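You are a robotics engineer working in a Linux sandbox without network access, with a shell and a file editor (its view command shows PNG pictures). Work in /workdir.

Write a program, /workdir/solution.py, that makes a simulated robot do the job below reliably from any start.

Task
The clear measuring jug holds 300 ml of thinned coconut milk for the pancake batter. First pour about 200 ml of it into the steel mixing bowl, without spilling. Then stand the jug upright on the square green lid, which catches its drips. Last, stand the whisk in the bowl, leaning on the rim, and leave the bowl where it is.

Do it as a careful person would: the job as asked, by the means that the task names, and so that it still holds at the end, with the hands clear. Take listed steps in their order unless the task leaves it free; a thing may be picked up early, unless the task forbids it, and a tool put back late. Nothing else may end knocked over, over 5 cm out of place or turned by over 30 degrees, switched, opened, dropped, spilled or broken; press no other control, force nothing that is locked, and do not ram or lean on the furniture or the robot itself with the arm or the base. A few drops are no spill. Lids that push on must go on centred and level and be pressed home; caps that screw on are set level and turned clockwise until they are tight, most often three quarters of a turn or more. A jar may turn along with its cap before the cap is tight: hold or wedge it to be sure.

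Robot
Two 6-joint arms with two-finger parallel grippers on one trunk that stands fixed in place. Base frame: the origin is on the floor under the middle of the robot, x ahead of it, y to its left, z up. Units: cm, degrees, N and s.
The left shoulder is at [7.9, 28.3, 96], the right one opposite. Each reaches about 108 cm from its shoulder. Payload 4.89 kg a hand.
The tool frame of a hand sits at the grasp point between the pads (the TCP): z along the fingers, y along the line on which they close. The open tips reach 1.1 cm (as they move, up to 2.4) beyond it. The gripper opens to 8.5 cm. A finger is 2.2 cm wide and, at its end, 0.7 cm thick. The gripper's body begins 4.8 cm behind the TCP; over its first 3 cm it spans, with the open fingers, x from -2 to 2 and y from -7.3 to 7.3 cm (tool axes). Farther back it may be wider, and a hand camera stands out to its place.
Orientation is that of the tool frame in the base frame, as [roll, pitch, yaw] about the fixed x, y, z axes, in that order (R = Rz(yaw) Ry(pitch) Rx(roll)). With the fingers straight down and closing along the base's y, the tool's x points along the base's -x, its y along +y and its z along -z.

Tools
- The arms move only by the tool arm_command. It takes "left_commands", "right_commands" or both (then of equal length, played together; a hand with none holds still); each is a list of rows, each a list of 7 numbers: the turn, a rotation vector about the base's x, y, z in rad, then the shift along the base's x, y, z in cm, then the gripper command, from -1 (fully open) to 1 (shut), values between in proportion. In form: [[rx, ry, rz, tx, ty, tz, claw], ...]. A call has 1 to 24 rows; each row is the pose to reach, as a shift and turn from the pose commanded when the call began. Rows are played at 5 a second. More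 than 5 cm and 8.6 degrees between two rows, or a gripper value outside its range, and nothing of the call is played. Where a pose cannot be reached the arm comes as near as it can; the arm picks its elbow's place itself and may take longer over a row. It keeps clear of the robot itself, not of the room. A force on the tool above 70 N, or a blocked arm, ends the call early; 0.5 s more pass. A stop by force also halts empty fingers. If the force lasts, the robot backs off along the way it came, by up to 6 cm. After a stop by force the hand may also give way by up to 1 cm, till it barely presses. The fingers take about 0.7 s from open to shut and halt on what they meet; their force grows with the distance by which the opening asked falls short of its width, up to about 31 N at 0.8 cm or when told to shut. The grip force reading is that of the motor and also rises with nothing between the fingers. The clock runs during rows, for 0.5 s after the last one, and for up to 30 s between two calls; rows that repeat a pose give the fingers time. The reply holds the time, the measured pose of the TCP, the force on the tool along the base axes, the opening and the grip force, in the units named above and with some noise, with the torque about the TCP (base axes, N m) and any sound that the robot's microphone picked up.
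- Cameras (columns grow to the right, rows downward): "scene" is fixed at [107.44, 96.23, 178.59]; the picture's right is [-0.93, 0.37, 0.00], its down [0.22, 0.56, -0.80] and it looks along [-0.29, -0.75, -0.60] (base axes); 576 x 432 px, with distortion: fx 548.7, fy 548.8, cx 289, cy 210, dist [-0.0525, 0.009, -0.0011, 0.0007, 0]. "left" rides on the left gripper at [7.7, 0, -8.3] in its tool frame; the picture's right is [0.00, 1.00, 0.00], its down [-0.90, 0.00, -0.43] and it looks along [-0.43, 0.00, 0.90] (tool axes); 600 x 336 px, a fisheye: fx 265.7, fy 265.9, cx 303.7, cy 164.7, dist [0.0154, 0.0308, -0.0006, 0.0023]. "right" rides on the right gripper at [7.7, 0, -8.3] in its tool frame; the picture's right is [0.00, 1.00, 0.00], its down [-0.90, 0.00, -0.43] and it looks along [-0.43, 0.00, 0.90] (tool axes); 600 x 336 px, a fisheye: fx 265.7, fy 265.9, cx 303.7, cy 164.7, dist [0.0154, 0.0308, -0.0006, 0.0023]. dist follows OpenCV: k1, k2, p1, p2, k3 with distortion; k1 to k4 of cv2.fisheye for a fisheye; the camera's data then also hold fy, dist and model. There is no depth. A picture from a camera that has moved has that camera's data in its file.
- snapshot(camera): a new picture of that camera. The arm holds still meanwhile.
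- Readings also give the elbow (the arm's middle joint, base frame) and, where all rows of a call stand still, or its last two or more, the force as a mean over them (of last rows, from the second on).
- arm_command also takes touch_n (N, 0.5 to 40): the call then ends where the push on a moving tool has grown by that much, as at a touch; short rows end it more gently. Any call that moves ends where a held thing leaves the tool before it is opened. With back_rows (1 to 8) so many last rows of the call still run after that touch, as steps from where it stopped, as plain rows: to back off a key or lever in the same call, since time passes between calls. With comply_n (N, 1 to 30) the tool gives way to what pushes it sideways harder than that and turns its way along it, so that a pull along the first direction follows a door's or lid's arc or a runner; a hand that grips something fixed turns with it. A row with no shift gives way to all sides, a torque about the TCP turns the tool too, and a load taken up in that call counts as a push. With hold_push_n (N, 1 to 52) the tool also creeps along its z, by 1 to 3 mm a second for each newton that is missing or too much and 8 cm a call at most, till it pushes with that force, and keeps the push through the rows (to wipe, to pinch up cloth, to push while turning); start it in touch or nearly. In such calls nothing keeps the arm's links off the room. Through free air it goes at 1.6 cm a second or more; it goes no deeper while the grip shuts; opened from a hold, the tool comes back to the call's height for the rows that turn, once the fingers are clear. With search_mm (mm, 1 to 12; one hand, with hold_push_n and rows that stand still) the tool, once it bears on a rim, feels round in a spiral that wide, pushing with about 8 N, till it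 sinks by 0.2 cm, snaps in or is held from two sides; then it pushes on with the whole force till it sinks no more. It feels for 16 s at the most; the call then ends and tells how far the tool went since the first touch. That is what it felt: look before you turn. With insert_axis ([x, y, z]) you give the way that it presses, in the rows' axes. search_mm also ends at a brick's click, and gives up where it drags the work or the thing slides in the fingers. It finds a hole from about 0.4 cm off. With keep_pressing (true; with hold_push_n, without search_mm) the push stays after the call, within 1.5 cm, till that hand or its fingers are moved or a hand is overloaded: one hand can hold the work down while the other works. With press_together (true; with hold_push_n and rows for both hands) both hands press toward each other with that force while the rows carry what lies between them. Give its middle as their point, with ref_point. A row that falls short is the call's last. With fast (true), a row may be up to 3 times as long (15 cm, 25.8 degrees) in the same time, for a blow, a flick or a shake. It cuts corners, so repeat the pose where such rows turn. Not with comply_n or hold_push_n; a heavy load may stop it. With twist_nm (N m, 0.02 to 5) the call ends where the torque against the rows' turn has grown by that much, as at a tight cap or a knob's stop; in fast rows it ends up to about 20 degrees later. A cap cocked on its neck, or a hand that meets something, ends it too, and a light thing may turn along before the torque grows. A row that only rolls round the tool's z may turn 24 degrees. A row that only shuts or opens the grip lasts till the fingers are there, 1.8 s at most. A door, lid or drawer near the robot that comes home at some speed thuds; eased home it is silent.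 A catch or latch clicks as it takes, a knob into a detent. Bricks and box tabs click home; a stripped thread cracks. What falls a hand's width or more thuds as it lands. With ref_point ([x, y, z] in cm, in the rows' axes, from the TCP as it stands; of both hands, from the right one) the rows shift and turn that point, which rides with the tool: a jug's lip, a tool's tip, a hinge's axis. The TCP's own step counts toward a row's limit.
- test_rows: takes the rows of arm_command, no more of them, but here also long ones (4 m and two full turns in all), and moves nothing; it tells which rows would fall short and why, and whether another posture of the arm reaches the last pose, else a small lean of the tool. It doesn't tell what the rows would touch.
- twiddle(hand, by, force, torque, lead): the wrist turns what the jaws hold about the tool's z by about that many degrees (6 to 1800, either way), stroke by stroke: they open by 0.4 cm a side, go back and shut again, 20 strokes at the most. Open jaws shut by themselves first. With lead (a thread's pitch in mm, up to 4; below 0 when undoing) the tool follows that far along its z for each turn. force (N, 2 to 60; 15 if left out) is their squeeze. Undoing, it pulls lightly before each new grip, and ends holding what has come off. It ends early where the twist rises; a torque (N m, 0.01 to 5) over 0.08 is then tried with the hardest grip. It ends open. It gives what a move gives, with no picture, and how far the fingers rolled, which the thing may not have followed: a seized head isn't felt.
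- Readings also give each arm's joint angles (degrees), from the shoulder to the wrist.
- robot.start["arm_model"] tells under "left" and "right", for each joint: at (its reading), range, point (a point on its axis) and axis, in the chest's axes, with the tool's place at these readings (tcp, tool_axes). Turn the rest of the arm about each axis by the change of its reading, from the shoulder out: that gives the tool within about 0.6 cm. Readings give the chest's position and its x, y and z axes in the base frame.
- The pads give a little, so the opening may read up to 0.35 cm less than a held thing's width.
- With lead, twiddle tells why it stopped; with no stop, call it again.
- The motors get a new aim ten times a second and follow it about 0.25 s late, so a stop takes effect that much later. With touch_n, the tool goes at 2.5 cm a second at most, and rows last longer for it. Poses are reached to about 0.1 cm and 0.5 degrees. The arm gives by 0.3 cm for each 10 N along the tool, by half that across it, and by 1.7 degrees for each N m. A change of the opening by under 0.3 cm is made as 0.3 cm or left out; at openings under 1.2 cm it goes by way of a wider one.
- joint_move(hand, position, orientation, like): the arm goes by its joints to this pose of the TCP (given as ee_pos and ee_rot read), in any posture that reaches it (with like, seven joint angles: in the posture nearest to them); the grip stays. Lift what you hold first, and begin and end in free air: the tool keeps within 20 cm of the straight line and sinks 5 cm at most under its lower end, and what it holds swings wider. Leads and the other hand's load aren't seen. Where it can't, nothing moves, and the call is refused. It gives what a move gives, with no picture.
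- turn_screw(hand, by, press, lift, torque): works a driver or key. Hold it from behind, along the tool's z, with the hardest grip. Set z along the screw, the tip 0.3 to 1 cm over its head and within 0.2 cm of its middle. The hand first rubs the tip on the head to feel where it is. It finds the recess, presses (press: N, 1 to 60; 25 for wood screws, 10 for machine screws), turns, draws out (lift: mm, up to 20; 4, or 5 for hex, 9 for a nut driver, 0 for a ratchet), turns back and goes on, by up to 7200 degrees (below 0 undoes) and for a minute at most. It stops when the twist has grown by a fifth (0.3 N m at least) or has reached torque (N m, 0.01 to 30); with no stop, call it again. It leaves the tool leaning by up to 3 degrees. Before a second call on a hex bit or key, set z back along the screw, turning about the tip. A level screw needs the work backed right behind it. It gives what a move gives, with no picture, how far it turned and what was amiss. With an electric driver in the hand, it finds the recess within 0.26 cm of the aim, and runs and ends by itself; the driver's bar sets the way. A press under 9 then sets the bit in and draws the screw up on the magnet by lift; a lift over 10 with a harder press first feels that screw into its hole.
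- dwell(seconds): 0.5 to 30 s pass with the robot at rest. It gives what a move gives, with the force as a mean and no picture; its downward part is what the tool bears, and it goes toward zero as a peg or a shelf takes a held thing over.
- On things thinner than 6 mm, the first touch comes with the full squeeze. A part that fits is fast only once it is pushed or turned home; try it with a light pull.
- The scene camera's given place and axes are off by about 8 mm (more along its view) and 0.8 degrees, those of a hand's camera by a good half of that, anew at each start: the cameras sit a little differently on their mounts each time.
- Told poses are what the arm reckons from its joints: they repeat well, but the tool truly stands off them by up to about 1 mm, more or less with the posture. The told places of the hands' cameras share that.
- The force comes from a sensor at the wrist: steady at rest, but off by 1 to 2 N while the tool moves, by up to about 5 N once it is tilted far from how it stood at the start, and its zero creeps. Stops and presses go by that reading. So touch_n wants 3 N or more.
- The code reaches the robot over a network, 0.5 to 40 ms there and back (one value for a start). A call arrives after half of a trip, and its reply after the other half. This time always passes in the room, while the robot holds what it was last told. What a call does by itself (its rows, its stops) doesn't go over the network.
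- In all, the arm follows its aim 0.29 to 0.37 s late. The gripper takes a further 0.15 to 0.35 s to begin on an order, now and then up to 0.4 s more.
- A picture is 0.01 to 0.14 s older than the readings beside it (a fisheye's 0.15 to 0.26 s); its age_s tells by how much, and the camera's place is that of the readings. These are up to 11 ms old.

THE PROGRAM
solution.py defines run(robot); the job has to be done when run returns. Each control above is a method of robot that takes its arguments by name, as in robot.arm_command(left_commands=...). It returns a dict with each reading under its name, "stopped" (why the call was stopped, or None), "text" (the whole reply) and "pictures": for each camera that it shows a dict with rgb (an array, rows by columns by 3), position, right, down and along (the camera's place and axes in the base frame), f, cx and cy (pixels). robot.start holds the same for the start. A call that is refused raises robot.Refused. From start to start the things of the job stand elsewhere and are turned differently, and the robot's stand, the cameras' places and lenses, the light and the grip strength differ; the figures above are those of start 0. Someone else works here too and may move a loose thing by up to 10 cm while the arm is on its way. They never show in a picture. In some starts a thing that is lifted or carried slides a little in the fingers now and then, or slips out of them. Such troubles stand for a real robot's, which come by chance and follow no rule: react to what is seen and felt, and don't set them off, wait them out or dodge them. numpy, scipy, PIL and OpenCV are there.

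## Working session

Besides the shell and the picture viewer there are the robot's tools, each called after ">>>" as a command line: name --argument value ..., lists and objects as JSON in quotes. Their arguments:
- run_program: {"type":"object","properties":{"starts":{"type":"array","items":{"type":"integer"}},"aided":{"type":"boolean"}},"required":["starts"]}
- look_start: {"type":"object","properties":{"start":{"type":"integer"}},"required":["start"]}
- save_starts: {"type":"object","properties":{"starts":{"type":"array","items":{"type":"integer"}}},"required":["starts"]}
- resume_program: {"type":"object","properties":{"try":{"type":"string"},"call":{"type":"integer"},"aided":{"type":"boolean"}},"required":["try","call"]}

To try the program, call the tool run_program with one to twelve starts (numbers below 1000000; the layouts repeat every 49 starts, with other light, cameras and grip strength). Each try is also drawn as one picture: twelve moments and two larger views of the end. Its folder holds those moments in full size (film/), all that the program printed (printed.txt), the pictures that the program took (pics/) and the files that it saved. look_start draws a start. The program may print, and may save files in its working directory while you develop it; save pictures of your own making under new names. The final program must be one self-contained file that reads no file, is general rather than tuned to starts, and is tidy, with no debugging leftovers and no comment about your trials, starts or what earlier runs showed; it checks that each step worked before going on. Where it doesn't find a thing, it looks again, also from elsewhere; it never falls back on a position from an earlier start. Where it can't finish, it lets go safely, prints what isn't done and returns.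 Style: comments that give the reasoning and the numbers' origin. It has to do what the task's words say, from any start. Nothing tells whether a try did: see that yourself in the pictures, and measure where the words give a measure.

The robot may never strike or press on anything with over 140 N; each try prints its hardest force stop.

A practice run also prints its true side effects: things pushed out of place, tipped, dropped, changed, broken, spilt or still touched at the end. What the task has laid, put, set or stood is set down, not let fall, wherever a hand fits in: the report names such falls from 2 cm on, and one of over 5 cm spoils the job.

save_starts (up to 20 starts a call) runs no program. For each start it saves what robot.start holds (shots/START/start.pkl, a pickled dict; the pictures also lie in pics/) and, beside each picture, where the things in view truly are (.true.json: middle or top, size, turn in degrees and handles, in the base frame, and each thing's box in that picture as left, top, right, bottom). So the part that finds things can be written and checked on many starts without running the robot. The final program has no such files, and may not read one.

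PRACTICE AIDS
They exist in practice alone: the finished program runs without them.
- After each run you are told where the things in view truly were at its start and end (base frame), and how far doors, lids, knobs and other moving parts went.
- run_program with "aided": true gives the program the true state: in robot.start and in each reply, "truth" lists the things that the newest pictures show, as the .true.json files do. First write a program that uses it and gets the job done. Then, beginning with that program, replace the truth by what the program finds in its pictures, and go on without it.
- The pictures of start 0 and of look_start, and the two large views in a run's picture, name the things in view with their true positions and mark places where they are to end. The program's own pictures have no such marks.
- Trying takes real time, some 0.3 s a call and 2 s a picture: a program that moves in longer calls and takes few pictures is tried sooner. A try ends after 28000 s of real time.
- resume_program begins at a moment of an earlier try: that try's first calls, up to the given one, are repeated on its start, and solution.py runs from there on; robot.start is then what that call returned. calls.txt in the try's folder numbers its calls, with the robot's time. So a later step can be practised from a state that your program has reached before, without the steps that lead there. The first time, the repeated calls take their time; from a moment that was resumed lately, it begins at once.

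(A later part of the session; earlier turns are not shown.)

View /workdir/v/a.jpg

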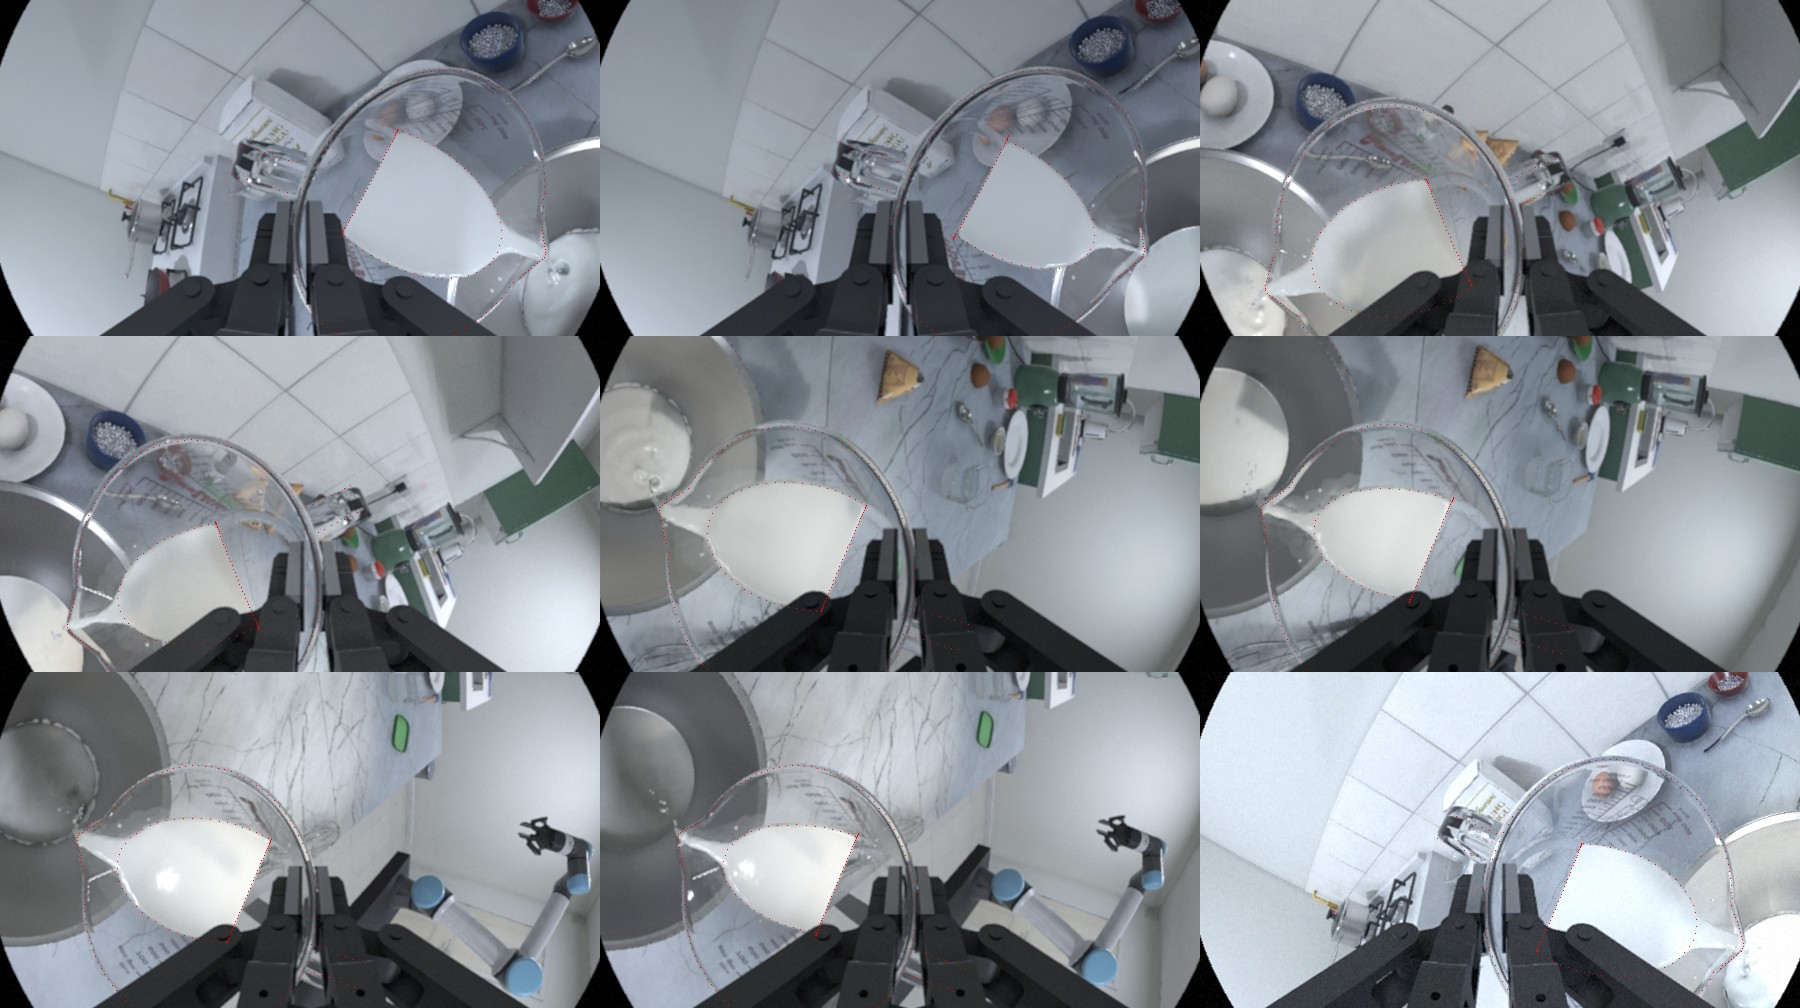

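```bash
cd /workdir && ls && wc -l src/*.py && cat src/00_head.py src/10_geom.py src/20_arm.py
```

```text
cache
dev
pics
runs
shots
solution.py
src
start0
tools
v
   28 src/00_head.py
   88 src/10_geom.py
  156 src/20_arm.py
  139 src/30_view.py
   78 src/32_shapes.py
  103 src/34_fit.py
  181 src/40_plan.py
  252 src/50_job.py
 1025 total
"""Pour 200 ml from the jug into the bowl, stand the jug on the green lid, stand the whisk in the bowl.

Lengths are in cm, angles in degrees, volumes in ml. A pose is a 4 x 4 matrix in the base frame.
"""
import collections
import functools
import itertools

import cv2
import numpy as np
from scipy.ndimage import gaussian_filter1d, maximum_filter
from scipy.optimize import brentq, least_squares
from scipy.spatial.transform import Rotation

COUNTER = 80.0
JUG_HEIGHT, JUG_RIM, JUG_LIP, JUG_REACH = 12.5, 6.55, 8.5, 9.6
JUG_FLOOR, JUG_INSIDE, JUG_FLARE = 0.4, 5.1, 0.09
BOWL_HEIGHT, BOWL_RIM = 11.4, 11.4
LID_SEAT, LID_HALF = 0.6, 5.35
WHISK_RADIUS = 2.7
SHELF_FRONT, SHELF_UNDERSIDE = 92.0, 142.0
UP = np.array([0.0, 0.0, 1.0])


class Trouble(Exception):
    """A step did not work, and the message says how."""


# ---------------------------------------------------------------- geometry

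def pose(position, rotation):
    result = np.eye(4)
    result[:3, :3], result[:3, 3] = rotation, position
    return result


def shift(x, y, z):
    return pose([x, y, z], np.eye(3))


def turn(axis, degrees):
    c, s = np.cos(np.radians(degrees)), np.sin(np.radians(degrees))
    i, j = {"x": (1, 2), "y": (2, 0), "z": (0, 1)}[axis]
    result = np.eye(4)
    result[i, i], result[i, j], result[j, i], result[j, j] = c, -s, s, c
    return result


def nudge(six):
    """The small motion made of a shift (cm) and a rotation vector (degrees)."""
    return pose(six[:3], Rotation.from_rotvec(six[3:], degrees=True).as_matrix())


def standing(place, heading, height=0.0):
    """The pose of a thing that is upright at this place, this high over the counter."""
    return shift(place[0], place[1], COUNTER + height) @ turn("z", heading)


def apply(frame, points):
    return np.asarray(points) @ frame[:3, :3].T + frame[:3, 3]


def unit(vectors):
    return vectors / np.maximum(np.linalg.norm(vectors, axis=-1, keepdims=True), 1e-9)


def wrap(degrees):
    return (degrees + 180) % 360 - 180


def bearing(vector):
    return np.degrees(np.arctan2(vector[1], vector[0]))


def heading_of(frame):
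    return bearing(frame[:2, 0])


def tilt_of(frame):
    return np.degrees(np.arccos(np.clip(frame[2, 2], -1, 1)))


def apart(a, b):
    """The level distance between two poses."""
    return np.linalg.norm(a[:2, 3] - b[:2, 3])


def turn_between(a, b):
    return Rotation.from_matrix(b[:3, :3] @ a[:3, :3].T).as_rotvec()


def blend(a, b, share):
    rotation = Rotation.from_rotvec(turn_between(a, b) * share).as_matrix() @ a[:3, :3]
    return pose(a[:3, 3] + (b[:3, 3] - a[:3, 3]) * share, rotation)


def distance_to_segment(points, a, b):
    share = np.sum((points - a) * (b - a), -1) / np.sum((b - a) ** 2, -1)
    return np.linalg.norm(points - a - np.clip(share, 0, 1)[..., None] * (b - a), axis=-1)


def paced(keys, cm, degrees):
    """Rows from the first key pose through the others, at most so far apart, easing in and out."""
    lengths = [max(np.linalg.norm(b[:3, 3] - a[:3, 3]) / cm,
                   np.degrees(np.linalg.norm(turn_between(a, b))) / degrees, 1e-6)
               for a, b in zip(keys, keys[1:])]
    marks = np.r_[0, np.cumsum(lengths)]
    steps = np.ones(int(np.ceil(marks[-1])) + 1)
    steps[[0, -1]] = 0.5
    rows = []
    for mark in np.cumsum(steps) / steps.sum() * marks[-1]:
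        i = min(np.searchsorted(marks, mark) - 1, len(lengths) - 1)
        rows.append(blend(keys[i], keys[i + 1], (mark - marks[i]) / lengths[i]))
    return rows


# ---------------------------------------------------------------- the arms

class Kinematics:
    """Closed-form kinematics of one arm in the posture it starts in: elbow up, wrist not flipped."""

    # Distances between the joint axes of robot.start["arm_model"]: upper arm, forearm, the wrist's
    # offset from the arm's plane, first to last wrist joint, and from there to the TCP.
    UPPER, FORE, OFFSET, WRIST, HAND = 42.5, 39.2, 13.4, 10.0, 24.2
    # Balls (x, y, z, radius) round the half-open gripper in its own frame: pads, knuckles, body, camera.
    GRIPPER = np.array([[0, 2.6, 0.7, 1.7], [0, -2.6, 0.7, 1.7], [0, 4.2, -6.5, 2.8], [0, -4.2, -6.5, 2.8],
                        [0, 0, -11, 4.5], [0, 0, -17, 4.5], [7.7, 0, -9.5, 3.0]])

    def __init__(self, model, chest):
        self.base = np.add(model["point"][0], chest)
        self.mirror = np.sign(model["axis"][0][2])
        self.limits = np.delete(model["range"], 2, axis=0)  # the third of the seven readings is a dummy

    def plane(self, azimuth):
        ahead = np.stack([np.cos(azimuth), np.sin(azimuth), 0 * azimuth], -1)
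        return ahead, np.cross(UP, ahead)

    def forward(self, joints):
        q = np.radians(joints)
        ahead, side = self.plane(self.mirror * q[0])
        upper, fore, link = (ahead * np.sin(a) + UP * np.cos(a)
                             for a in (q[1], q[1] + q[2], q[1] + q[2] - q[3] + np.pi / 2))
        z = self.mirror * np.cos(q[4]) * side + np.sin(q[4]) * np.cross(side, link)
        x = -link * np.cos(q[5]) - np.cross(z, link) * np.sin(self.mirror * q[5])
        position = (self.base + self.UPPER * upper + self.FORE * fore + self.mirror * self.OFFSET * side
                    + self.WRIST * link + self.HAND * z)
        return pose(position, np.column_stack([x, np.cross(z, x), z]))

    def inverse(self, tools):
        """For tool poses: the joint angles, the reach left over, and the elbow and wrist points."""
        x, z = tools[..., :3, 0], tools[..., :3, 2]
        wrist = tools[..., :3, 3] - self.HAND * z - self.base
        radius = np.maximum(np.hypot(wrist[..., 0], wrist[..., 1]), self.OFFSET)
        azimuth = np.arctan2(wrist[..., 1], wrist[..., 0]) - self.mirror * np.arcsin(self.OFFSET / radius)
        ahead, side = self.plane(azimuth)
        link = unit(np.cross(z, side))
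        knee = wrist - self.WRIST * link
        out, high = np.sum(knee * ahead, -1), knee[..., 2]
        span = np.hypot(out, high)
        bend = np.arccos(np.clip((span ** 2 - self.UPPER ** 2 - self.FORE ** 2) / (2 * self.UPPER * self.FORE), -1, 1))
        lean = np.arctan2(out, high) - np.arctan2(self.FORE * np.sin(bend), self.UPPER + self.FORE * np.cos(bend))
        pitch = lean + bend + np.pi / 2 - np.arctan2(np.sum(link * ahead, -1), link[..., 2])
        swing = np.arccos(np.clip(self.mirror * np.sum(z * side, -1), -1, 1))
        roll = self.mirror * np.arctan2(np.sum(np.cross(x, link) * z, -1), -np.sum(link * x, -1))
        joints = np.degrees(np.stack([self.mirror * azimuth, lean, bend, pitch, swing, roll], -1))
        middle = self.limits[3].mean()
        joints[..., 3] = wrap(joints[..., 3] - middle) + middle
        elbow = self.UPPER * (ahead * np.sin(lean)[..., None] + UP * np.cos(lean)[..., None])
        forearm_end = knee - self.mirror * self.OFFSET * side
        points = np.stack([elbow, forearm_end, knee, wrist], -2) + self.base
        return joints, self.UPPER + self.FORE - span, points

    def room(self, tools, obstacles=()):
        """How easily the arm takes these poses: the least of its margins, in cm; below 0 it doesn't.

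        Obstacles are upright cylinders (x, y, radius, height). Three degrees of a joint count as 1 cm.
        """
        tools = np.asarray(tools)
        joints, reach, points = self.inverse(tools)
        to_limit = np.minimum(joints - self.limits[:, 0], self.limits[:, 1] - joints).min(-1)
        to_singular = 90 - np.abs(joints[..., 4] - 90)
        centres = np.einsum("...ij,kj->...ki", tools[..., :3, :3], self.GRIPPER[:, :3]) + tools[..., None, :3, 3]
        to_forearm = distance_to_segment(centres, points[..., :1, :], points[..., 1:2, :]) - self.GRIPPER[:, 3] - 6
        centres = np.concatenate([centres, points[..., 1:, :]], -2)
        radii = np.r_[self.GRIPPER[:, 3], 7, 7, 7]  # the wrist's housings with their caps
        above = centres[..., 2] - COUNTER
        to_shelf = np.maximum(SHELF_FRONT - centres[..., 0], SHELF_UNDERSIDE - centres[..., 2]) - radii
        margins = [reach - 0.6, (to_limit - 3) / 3, (to_singular - 20) / 3, to_forearm.min(-1), to_shelf.min(-1),
                   3 * (above - radii)[..., 2:].min(-1)]  # only the pads may come down to the counter
        for x, y, radius, height in obstacles:
            beside = np.hypot(centres[..., 0] - x, centres[..., 1] - y) - radius
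            gap = np.hypot(np.maximum(beside, 0), np.maximum(above - height, 0)) - radii
            margins.append(3 * gap.min(-1))  # a third as much room to a thing is as good
        return np.min(margins, axis=0)

    def room_along(self, tools, obstacles=()):
        """The same for a whole path, on which the last joint must not leap across its dead zone."""
        tools = np.asarray(tools)
        roll = self.inverse(tools)[0][..., 5]
        leaps = (np.abs(np.diff(roll, axis=-1)) > 150).any(-1)
        return np.where(leaps, -99.0, self.room(tools, obstacles).min(-1))


class Arm:
    """One arm: keeps track of the pose last commanded, since rows are given relative to that."""

    def __init__(self, robot, side):
        self.robot, self.side = robot, side
        self.model = Kinematics(robot.start["arm_model"][side], robot.start["chest position"])
        self.reply = robot.start
        self.aim = self.measured
        self.claw = -1.0

    def reading(self, name):
        return self.reply[f"{self.side}_{name}"]

    @property
    def measured(self):
        return pose(self.reading("ee_pos"), Rotation.from_euler("xyz", self.reading("ee_rot"), degrees=True).as_matrix())

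    @property
    def joints(self):
        return self.model.inverse(self.aim)[0]

    def play(self, poses, **options):
        """Play rows. Returns whether a touch that was asked for ended them; other stops are trouble."""
        while poses:
            # Up to 24 rows a call, and fewer where their rotation vectors would grow past a quarter turn.
            part = list(itertools.takewhile(lambda p: np.linalg.norm(turn_between(self.aim, p)) < 1.6, poses[:24]))
            poses = poses[len(part):]
            rows = [np.r_[turn_between(self.aim, p), p[:3, 3] - self.aim[:3, 3], self.claw].tolist() for p in part]
            self.reply = self.robot.arm_command(**{self.side + "_commands": rows}, **options)
            self.aim = part[-1]
            fell_short = "out of reach" in self.reply["text"]
            if self.reply["stopped"] or fell_short:
                self.aim = self.measured
                if "touch_n" in options and not fell_short:
                    return True
                raise Trouble(f"the {self.side} arm stopped: {self.reply['stopped'] or 'out of reach'}")
        return False

    def move(self, *keys, cm=4.5, degrees=7.5, **options):
        return self.play(paced([self.aim, *keys], cm, degrees), **options)

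    def rest(self, seconds=0.5):
        self.reply = self.robot.dwell(seconds=seconds)

    def open_to(self, width):
        self.claw = float(np.clip(1 - 2 * width / 8.5, -1, 1))
        self.play([self.aim] * 3)

    def travel(self, goal, obstacles):
        """Take the empty hand to a goal: up, across over all things, and down again.

        Across it goes by its joints, which keeps them within their limits, if need be with the arm drawn in.
        """
        def raised(tool):
            rise = max(COUNTER + 23 - tool[2, 3], 0)
            inward = unit((self.model.base - tool[:3, 3]) * [1, 1, 0])
            return max((shift(*(rise * (UP + share * inward))) @ tool for share in (0, 0.3, 0.6)),
                       key=lambda high: min(self.model.room(high, obstacles), ENOUGH))

        start, end = self.model.inverse(np.array([raised(self.aim), raised(goal)]))[0]
        drawn_in = np.r_[(start[0] + end[0]) / 2, 0, 88, 88, 90, (start[5] + end[5]) / 2]
        ends = self.model.room([self.aim, goal], obstacles).min()
        for stations in ([start, end], [start, drawn_in, end]):
            keys = [self.model.forward(a + (b - a) * share)
                    for a, b in zip(stations, stations[1:]) for share in np.linspace(0, 1, 25)]
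            if self.model.room(keys, obstacles).min() >= min(ends, 0) and min(k[2, 3] for k in keys) > COUNTER + 20:
                self.move(*keys, goal)
                return
        raise Trouble(f"the {self.side} arm has no free way")
```

```bash
cd /workdir && cat src/30_view.py src/32_shapes.py src/34_fit.py
```

```text
# ---------------------------------------------------------------- cameras

MOUNT = shift(7.7, 0, -8.3) @ turn("y", -25.5) @ turn("z", 90)  # a hand's camera in its tool's frame
WORKTOP = ((44, 118), (-62, 62))  # the stretch of counter that the arms can work on


def blurred(image, sigma):
    return cv2.GaussianBlur(image, (0, 0), sigma)


def level_grid(extent, step, height):
    """Points on a level plane this high over the counter; x grows with the column, y with the row."""
    x, y = np.meshgrid(np.arange(*extent[0], step), np.arange(*extent[1], step))
    return np.stack([x, y, np.full_like(x, COUNTER + height)], -1)


class View:
    """One picture with its camera. Pixels that show the robot's own fingers, or nothing, are NaN."""

    def __init__(self, name, picture, opening=None):
        self.name, self.picture, self.opening = name, picture, opening
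        self.told = pose(picture["position"], np.column_stack([picture["right"], picture["down"], picture["along"]]))
        self.camera = self.told

    def correct(self, error):
        """Take the camera to sit this much off its told place."""
        self.camera = self.told @ error

    def image(self, kind):
        """The picture as logarithms, so that an edge counts the same in light and shade.

        The milk stands out from the bluish counter most in red, and the lid by green against the rest.
        """
        red, green, blue = np.moveaxis(self.picture["rgb"] + np.float32(12), -1, 0)  # the 12 damps dark grain
        value = {"grey": (red + green + blue) / 3, "red": red, "green": 2 * green / (red + blue)}[kind]
        return np.where(self.blind_spots(), np.nan, np.log(value))

    def blind_spots(self):
        mask = np.zeros(self.picture["rgb"].shape[:2], np.uint8)
        if self.opening is None:
            return mask
        # The fisheye's image circle ends 66 degrees off its axis.
        rows, columns = np.indices(mask.shape)
        mask[np.hypot(columns - self.picture["cx"], rows - self.picture["cy"]) > 1.15 * self.picture["f"]] = 1
        # A finger's outline (y, z) on the side that faces the camera; the tip moves back as it opens.
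        half, tip = self.opening / 2, np.interp(self.opening, [2.5, 4.5, 8.5], [2.4, 2.15, 1.1])
        outline = np.array([[half, tip], [half + 0.8, tip], [half + 1.5, tip - 0.9], [half + 1.6, tip - 3.9],
                            [half + 3.6, tip - 4.2], [max(7.3, half + 4.3), -6.8], [half / 2, -6.8],
                            [0.78 * half, tip - 5], [0.78 * half, tip - 2.2], [half, tip]])
        outline = np.concatenate([np.linspace(a, b, 8) for a, b in zip(outline, outline[1:])])
        fingers = np.zeros_like(mask)
        for side in (1, -1):
            points = np.column_stack([np.full(len(outline), 1.1), side * outline[:, 0], outline[:, 1]])
            cv2.fillPoly(fingers, [self.project(apply(self.told @ np.linalg.inv(MOUNT), points)).astype(np.int32)], 1)
        return mask | cv2.dilate(fingers, np.ones((5, 5), np.uint8))

    def project(self, points):
        """Pixels (column, row) of points, by OpenCV's lens models."""
        x, y, z = np.moveaxis((points - self.camera[:3, 3]) @ self.camera[:3, :3], -1, 0)
        k = self.picture["dist"]
        if self.picture["model"] == "fisheye":
            radius = np.hypot(x, y) + 1e-9
            angle = np.arctan2(radius, z)
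            scale = angle * np.polyval([*k[3::-1], 1], angle ** 2) / radius
            x, y = x * scale, y * scale
        else:
            x, y = x / z, y / z
            square = x * x + y * y
            scale = np.polyval([k[4], k[1], k[0], 1], square) + 2 * k[2] * y + 2 * k[3] * x
            x, y = x * scale + k[3] * square, y * scale + k[2] * square
        return np.stack([self.picture["cx"] + self.picture["f"] * x, self.picture["cy"] + self.picture["fy"] * y], -1)

    def pixel_size(self, points):
        return np.linalg.norm(points - self.camera[:3, 3], axis=-1) / self.picture["f"]

    def sample(self, image, points):
        """What an image of this view shows at a two-dimensional array of points."""
        return cv2.remap(image, self.project(points).astype(np.float32), None, cv2.INTER_LINEAR, borderValue=np.nan)

    def plan(self, image, grid):
        """The image as seen from straight above on a level grid, first smoothed to the grid's step."""
        step = grid[0, 1, 0] - grid[0, 0, 0]
        return self.sample(blurred(image, max(0.5, 0.4 * step / self.pixel_size(grid).min())), grid)


def vein_matches(plans, grid):
    """Spots of the marble's pattern that two views both show: the views' numbers, and where each has it."""
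    half, play = 14, 14  # in steps of the grid: patches of 6 cm, and the 3 cm by which a view may be off
    size = 2 * (half + play) + 1
    for (i, first), (j, second) in itertools.combinations(enumerate(plans), 2):
        both = cv2.erode(np.isfinite(first + second).astype(np.uint8), np.ones((2 * half + 1,) * 2), borderValue=0)
        first, second = np.nan_to_num(first), np.nan_to_num(second)
        corners = cv2.goodFeaturesToTrack(first, 120, 0.01, half, mask=both, blockSize=half)
        second = np.pad(second, half + play)
        for column, row in [] if corners is None else corners[:, 0].astype(int):
            patch = first[row - half:row + half + 1, column - half:column + half + 1]
            scores = cv2.matchTemplate(second[row:row + size, column:column + size], patch, cv2.TM_CCOEFF_NORMED)
            _, best, _, (x, y) = cv2.minMaxLoc(scores[1:-1, 1:-1])
            if best > 0.6 and best >= scores.max():
                near = scores[y:y + 3, x:x + 3]
                off = np.array([x + vertex(*near[1]), y + vertex(*near[:, 1]), 0]) + [1 - play, 1 - play, 0]
                yield i, j, grid[row, column], grid[row, column] + off * (grid[0, 1, 0] - grid[0, 0, 0])


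def vertex(before, peak, after):
    """Where the parabola through three evenly spaced values has its top, counted from the middle one."""
    return np.clip((before - after) / np.minimum(2 * (before - 2 * peak + after), -1e-9), -0.5, 0.5)


def mounting_errors(views):
    """How each camera sits off its told place: the errors under which all views agree about the counter."""
    grid = level_grid(WORKTOP, 0.2, 0)
    plans = [view.plan(view.image("grey"), grid) for view in views]
    plans = [np.tanh((plan - blurred(plan, 2.5)) / 0.05) for plan in plans]  # fine pattern, all equally strong
    matches = list(vein_matches(plans, grid))
    names = sorted({view.name for view in views})
    if len(matches) < 30:
        return {name: np.eye(4) for name in names}
    which = np.array([match[:2] for match in matches])
    spots = np.array([match[2:] for match in matches])
    told = np.array([view.told for view in views])
    rays = np.einsum("mpi,mpij->mpj", spots - told[which, :3, 3], told[which, :3, :3])
    spread = np.linalg.norm(rays, axis=-1).max(-1, keepdims=True) / 600  # half a pixel or so
    # The maker's figures for how far off the cameras are, in cm and degrees.
    likely = np.array([[0.8] * 6 if name == "scene" else [0.45] * 6 for name in names])

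    def misfits(errors):
        errors = errors.reshape(-1, 6)
        cameras = np.array([view.told @ nudge(errors[names.index(view.name)]) for view in views])[which]
        eyes, ways = cameras[..., :3, 3], np.einsum("mpij,mpj->mpi", cameras[..., :3, :3], rays)
        hits = eyes + ways * (COUNTER - eyes[..., 2:]) / ways[..., 2:]
        return np.r_[((hits[:, 0] - hits[:, 1])[:, :2] / spread).ravel(), (errors / likely / 2).ravel()]

    errors = np.zeros(likely.size)
    for scale in (8, 3, 1):  # narrowing in on the matches that really lie on the counter
        errors = least_squares(misfits, errors, loss="cauchy", f_scale=scale).x
    DEBUG.update(which=which, spots=spots, res=misfits(errors)[:-likely.size].reshape(-1, 2), plans=plans, errors=errors)
    return {name: nudge(six) for name, six in zip(names, errors.reshape(-1, 6))}


# ---------------------------------------------------------------- what the things look like

# A line that a thing shows, in the base frame. It is looked for in one of a view's images, either as a
# band of some width in which anything may be light or dark, or (width 0) as an edge that is lighter inside.
Line = collections.namedtuple("Line", "points image width shown", defaults=[True])


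def circle(radius, height, count):
    angles = np.linspace(0, 2 * np.pi, count, endpoint=False)
    return np.column_stack([radius * np.cos(angles), radius * np.sin(angles), np.full(count, height)])


def bowl_lines(place, eye, level):
    return [Line(apply(place, circle(radius, BOWL_HEIGHT - 0.1, 90)), "grey", 0.1) for radius in (10.7, BOWL_RIM)]


def lid_lines(place, eye, level):
    """The lid is a superellipse. Against the counter one sees its far side's top and its near side's foot."""
    ring = circle(1, 0, 80)
    ring *= LID_HALF / np.linalg.norm(ring, ord=4.6, axis=1, keepdims=True)
    near = np.sum(np.cross(np.gradient(ring, axis=0), UP) * (apply(np.linalg.inv(place), eye) - ring), 1) > 0
    return [Line(apply(place, ring + 1.05 * UP), "green", 0, ~near), Line(apply(place, ring + 0.15 * UP), "green", 0, near)]


def milk_lines(place, eye, level):
    """The outline of the milk in the jug, whose surface lies this far over the middle of the jug's foot."""
    outward, up = circle(1, 0, 90), place[2, :3]
    foot, slope = JUG_INSIDE * outward + JUG_FLOOR * UP, UP + JUG_FLARE * outward
    depth = level - foot @ up
    on_wall = foot + slope * (depth / (slope @ up))[:, None]
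    across = up * [1, 1, 0] / max(up[0] ** 2 + up[1] ** 2, 1e-9)
    surface = np.where(depth[:, None] > 0, on_wall, foot + depth[:, None] * across)  # tipped, it bares the floor
    near = np.sum((outward - JUG_FLARE * UP) * (apply(np.linalg.inv(place), eye) - foot), 1) > 0
    return [Line(apply(place, surface), "red", 0, ~near | (depth < 0)), Line(apply(place, foot), "red", 0, near & (depth > 0))]


def milk_volume(place, level):
    """The milk under that level, summed over 200 slices of the jug, each of them a segment of a circle."""
    up, rises = place[2, :3], (np.arange(200) + 0.5) / 200 * (JUG_HEIGHT - JUG_FLOOR)
    radii = JUG_INSIDE + JUG_FLARE * rises
    reach = np.clip((level - up[2] * (JUG_FLOOR + rises)) / max(np.hypot(up[0], up[1]), 0.02) / radii, -1, 1)
    return np.mean(radii ** 2 * (np.arccos(-reach) + reach * np.sqrt(1 - reach ** 2))) * (JUG_HEIGHT - JUG_FLOOR)


def milk_level(place, volume):
    return brentq(lambda level: milk_volume(place, level) - max(volume, 1), -10, 15)


def jug_lines(place, eye, level):
    """The clear jug shows by its rim, the V of its spout, the top of its handle, and the milk."""
    rim = circle(JUG_RIM, JUG_HEIGHT - 0.1, 110)[5:-4]
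    across = np.linspace(-1.5, 1.5, 20)
    spout = np.column_stack([np.minimum(JUG_LIP - 1.2 * abs(across), JUG_LIP - 0.2), across, 0 * across + rim[0, 2]])
    handle = [np.linspace([-6.8, side, 10.4], [-9.2, side, 10.2], 8) for side in (-0.65, 0.65)]
    return [Line(apply(place, points), "grey", 0.14) for points in (rim, spout, *handle)] + milk_lines(place, eye, level)


def whisk_lines(place, eye, level):
    """The outlines of the handle and of the balloon of wires, and the handle's two ends."""
    lying = place @ shift(0, 0, 1.9) @ turn("y", -4.1)  # on the counter the axis rises toward the balloon
    axis = lying[:3, 0]
    aside = unit(np.cross(axis, eye - lying[:3, 3]))

    def outline(along, radii):
        return lying[:3, 3] + np.outer(along, axis) + np.outer(radii, aside)

    grip, wires = np.linspace(-12.7, -2.5, 30), np.r_[np.linspace(-1, 12, 24), 12.5, 13, 13.4, 13.8, 14.1, 14.3]
    balloon = np.interp(wires, [-1, 2, 5, 8, 10, 12, 13, 13.8, 14.4], [0.55, 1.15, 1.95, 2.5, 2.6, 2.3, 1.85, 1.2, 0.2])
    arc = np.linspace(-0.6, 0.6, 8)
    crown = np.sqrt(0.75 ** 2 - arc ** 2)[:, None] * np.cross(aside, axis)
    return ([Line(outline(grip, 0 * grip + 0.95 * side), "grey", 0.06) for side in (1, -1)]
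            + [Line(outline(wires, balloon * side), "grey", 0.25) for side in (1, -1)]
            + [Line(outline(0 * arc + end, arc) + crown, "grey", 0.15) for end in (-13.1, -1.7)])


SHAPES = {"bowl": bowl_lines, "lid": lid_lines, "jug": jug_lines, "whisk": whisk_lines}


# ---------------------------------------------------------------- finding things

GRAIN = 0.012  # a slope of the logarithmic images, per pixel, that is no more than the cameras' grain
Sighting = collections.namedtuple("Sighting", "place level score seen")


def slopes(image):
    return cv2.Sobel(image, -1, 1, 0, scale=1 / 8), cv2.Sobel(image, -1, 0, 1, scale=1 / 8)


def line_profiles(view, image_slopes, line, moved, offsets):
    """For each visible point of a line: how much the picture looks like the line at these offsets across it,
    and the offsets that the moved copies of the line have there. Offsets are in cm at the point's distance."""
    pixels, size = view.project(line.points), view.pixel_size(line.points)
    along = unit(np.gradient(pixels, axis=0))
    across = along @ [[0, 1], [-1, 0]]
    spots = (pixels[:, None] + across[:, None] * (offsets / size[:, None])[..., None]).astype(np.float32)
    slope = np.stack([cv2.remap(part, spots, None, cv2.INTER_LINEAR, borderValue=np.nan)
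                      for part in image_slopes], -1)
    crosswise, lengthwise = (np.einsum("pok,pk->po", slope, way) for way in (across, along))
    # A slope counts by its direction, and only by the logarithm of its strength, so faint lines count too.
    square = crosswise ** 2 + lengthwise ** 2
    match = np.log1p(square / GRAIN ** 2) * (crosswise ** 2 - lengthwise ** 2) / (square + GRAIN ** 2) / 4
    if not line.width:
        match *= crosswise < 0
    shown = line.shown & np.isfinite(match[:, len(offsets) // 2])
    match = gaussian_filter1d(np.nan_to_num(match), max(line.width, 0.04) / (offsets[1] - offsets[0]), axis=1)
    shifts = np.column_stack([np.sum((view.project(copy.points) - pixels) * across, 1) * size for copy in moved])
    return match[shown], shifts[shown]


def fit(name, views, guess, level, spread, pivot=np.eye(4)):
    """The pose near a guess in which a thing's lines agree best with the pictures, and its milk's level.

    Spread tells how far off the guess may be: in shift and turn at the pivot (a frame on the thing), and in level.
    Random tries narrow in on the best ones, on profiles that sharpen as they do; a stray edge can't hold that up.
    """
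    def state(change):
        return guess @ pivot @ nudge(change[:6] * spread[:6]) @ np.linalg.inv(pivot), level + change[6] * spread[6]

    def lines(change, view):
        place, height = state(change)
        return SHAPES[name](place, view.camera[:3, 3], height)

    image_slopes = functools.cache(lambda view, kind: slopes(blurred(view.image(kind), 0.7)))
    random, spread = np.random.default_rng(0), np.array(spread)
    best, scatter = np.zeros(7), np.eye(7)
    offsets, step = np.linspace(-2.5, 2.5, 167, retstep=True)
    for rounds in (5, 5, 8):
        start = best
        parts = [line_profiles(view, image_slopes(view, line.image), line, moved, offsets) for view in views
                 for line, *moved in zip(lines(start, view), *(lines(start + 0.05 * way, view) for way in np.eye(7)))]
        match, shifts = (np.concatenate(part).astype(np.float32) for part in zip(*parts))
        if len(match) < 20:
            return Sighting(guess, level, 0.0, 0)
        rows = np.indices((len(match), 1000), np.float32)[0]
        for _ in range(rounds):
            tries = random.multivariate_normal(best, scatter, 1000)
            columns = (shifts @ (tries - start).T / (0.05 * step) + len(offsets) // 2).astype(np.float32)
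            softened = gaussian_filter1d(match, 0.3 * np.median(columns.std(1)) + 0.1, axis=1)
            scores = cv2.remap(softened, columns, rows, cv2.INTER_LINEAR).mean(0)
            elite = np.argsort(0.002 * np.sum(tries ** 2, 1) - scores)[:80]
            best, scatter = tries[elite].mean(0), 1.3 * np.cov(tries[elite].T)
    DEBUG['parts']=[(len(m),m[:,83].mean() if len(m) else 0) for m,_ in parts]
    return Sighting(*state(best), scores[elite].mean(), len(match))


def candidates(name, views, height, level, extent):
    """The likeliest poses of a thing that stands or lies anywhere in this part of the counter.

    Each of its lines is looked for on the level plane that it lies in. Seen on that plane, the line is
    in the same spot for all views, while whatever is higher or lower is not, and averages out.
    """
    step, reach = 0.4, 40
    far_above = np.array([0, 0, 1000])
    fields = {}
    for line in SHAPES[name](shift(0, 0, height), far_above, level):
        key = line.image, round(line.points[:, 2].mean() * 2) / 2
        fields.setdefault(key, []).append(line)
    scores, headings = 0, np.arange(0, {"bowl": 1, "lid": 90}.get(name, 360), 5)
    for (image, z), lines in fields.items():
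        grid = level_grid(np.add(extent, [-reach * step, reach * step]), step / 2, z)
        field, count = 0, 0.5
        for view in views:
            dx, dy = slopes(view.plan(view.image(image), grid))
            doubled = blurred(np.stack([dx * dx - dy * dy, 2 * dx * dy, dx * dx + dy * dy], -1), 1.5)[::2, ::2]
            field = field + np.nan_to_num(doubled[..., :2] / (doubled[..., 2:] + GRAIN ** 2))
            count = count + np.isfinite(doubled[..., 2:])
        field = (field / count ** 0.75).astype(np.float32)
        templates = np.zeros((len(headings), 2 * reach + 1, 2 * reach + 1, 2), np.float32)
        for template, heading in zip(templates, headings):
            for line in lines:
                points = apply(turn("z", heading), line.points)
                twice = 2 * np.radians(bearing(np.gradient(points, axis=0).T) + 90)
                column, row = np.round(points[:, :2] / step + reach).astype(int).T
                np.add.at(template, (row, column), (np.array([np.cos(twice), np.sin(twice)]) * line.shown).T)
        scores = scores + np.array([cv2.matchTemplate(field, template, cv2.TM_CCORR) for template in templates])
    peaks = np.argwhere(scores == maximum_filter(scores, (9, 9, 9), mode=("wrap", "nearest", "nearest")))
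    peaks = peaks[np.argsort(-scores[tuple(peaks.T)])[:3]]
    DEBUG['coarse']=scores[tuple(peaks.T)]
    return [standing(grid[2 * (row + reach), 2 * (column + reach)], headings[i], height) for i, row, column in peaks]
```

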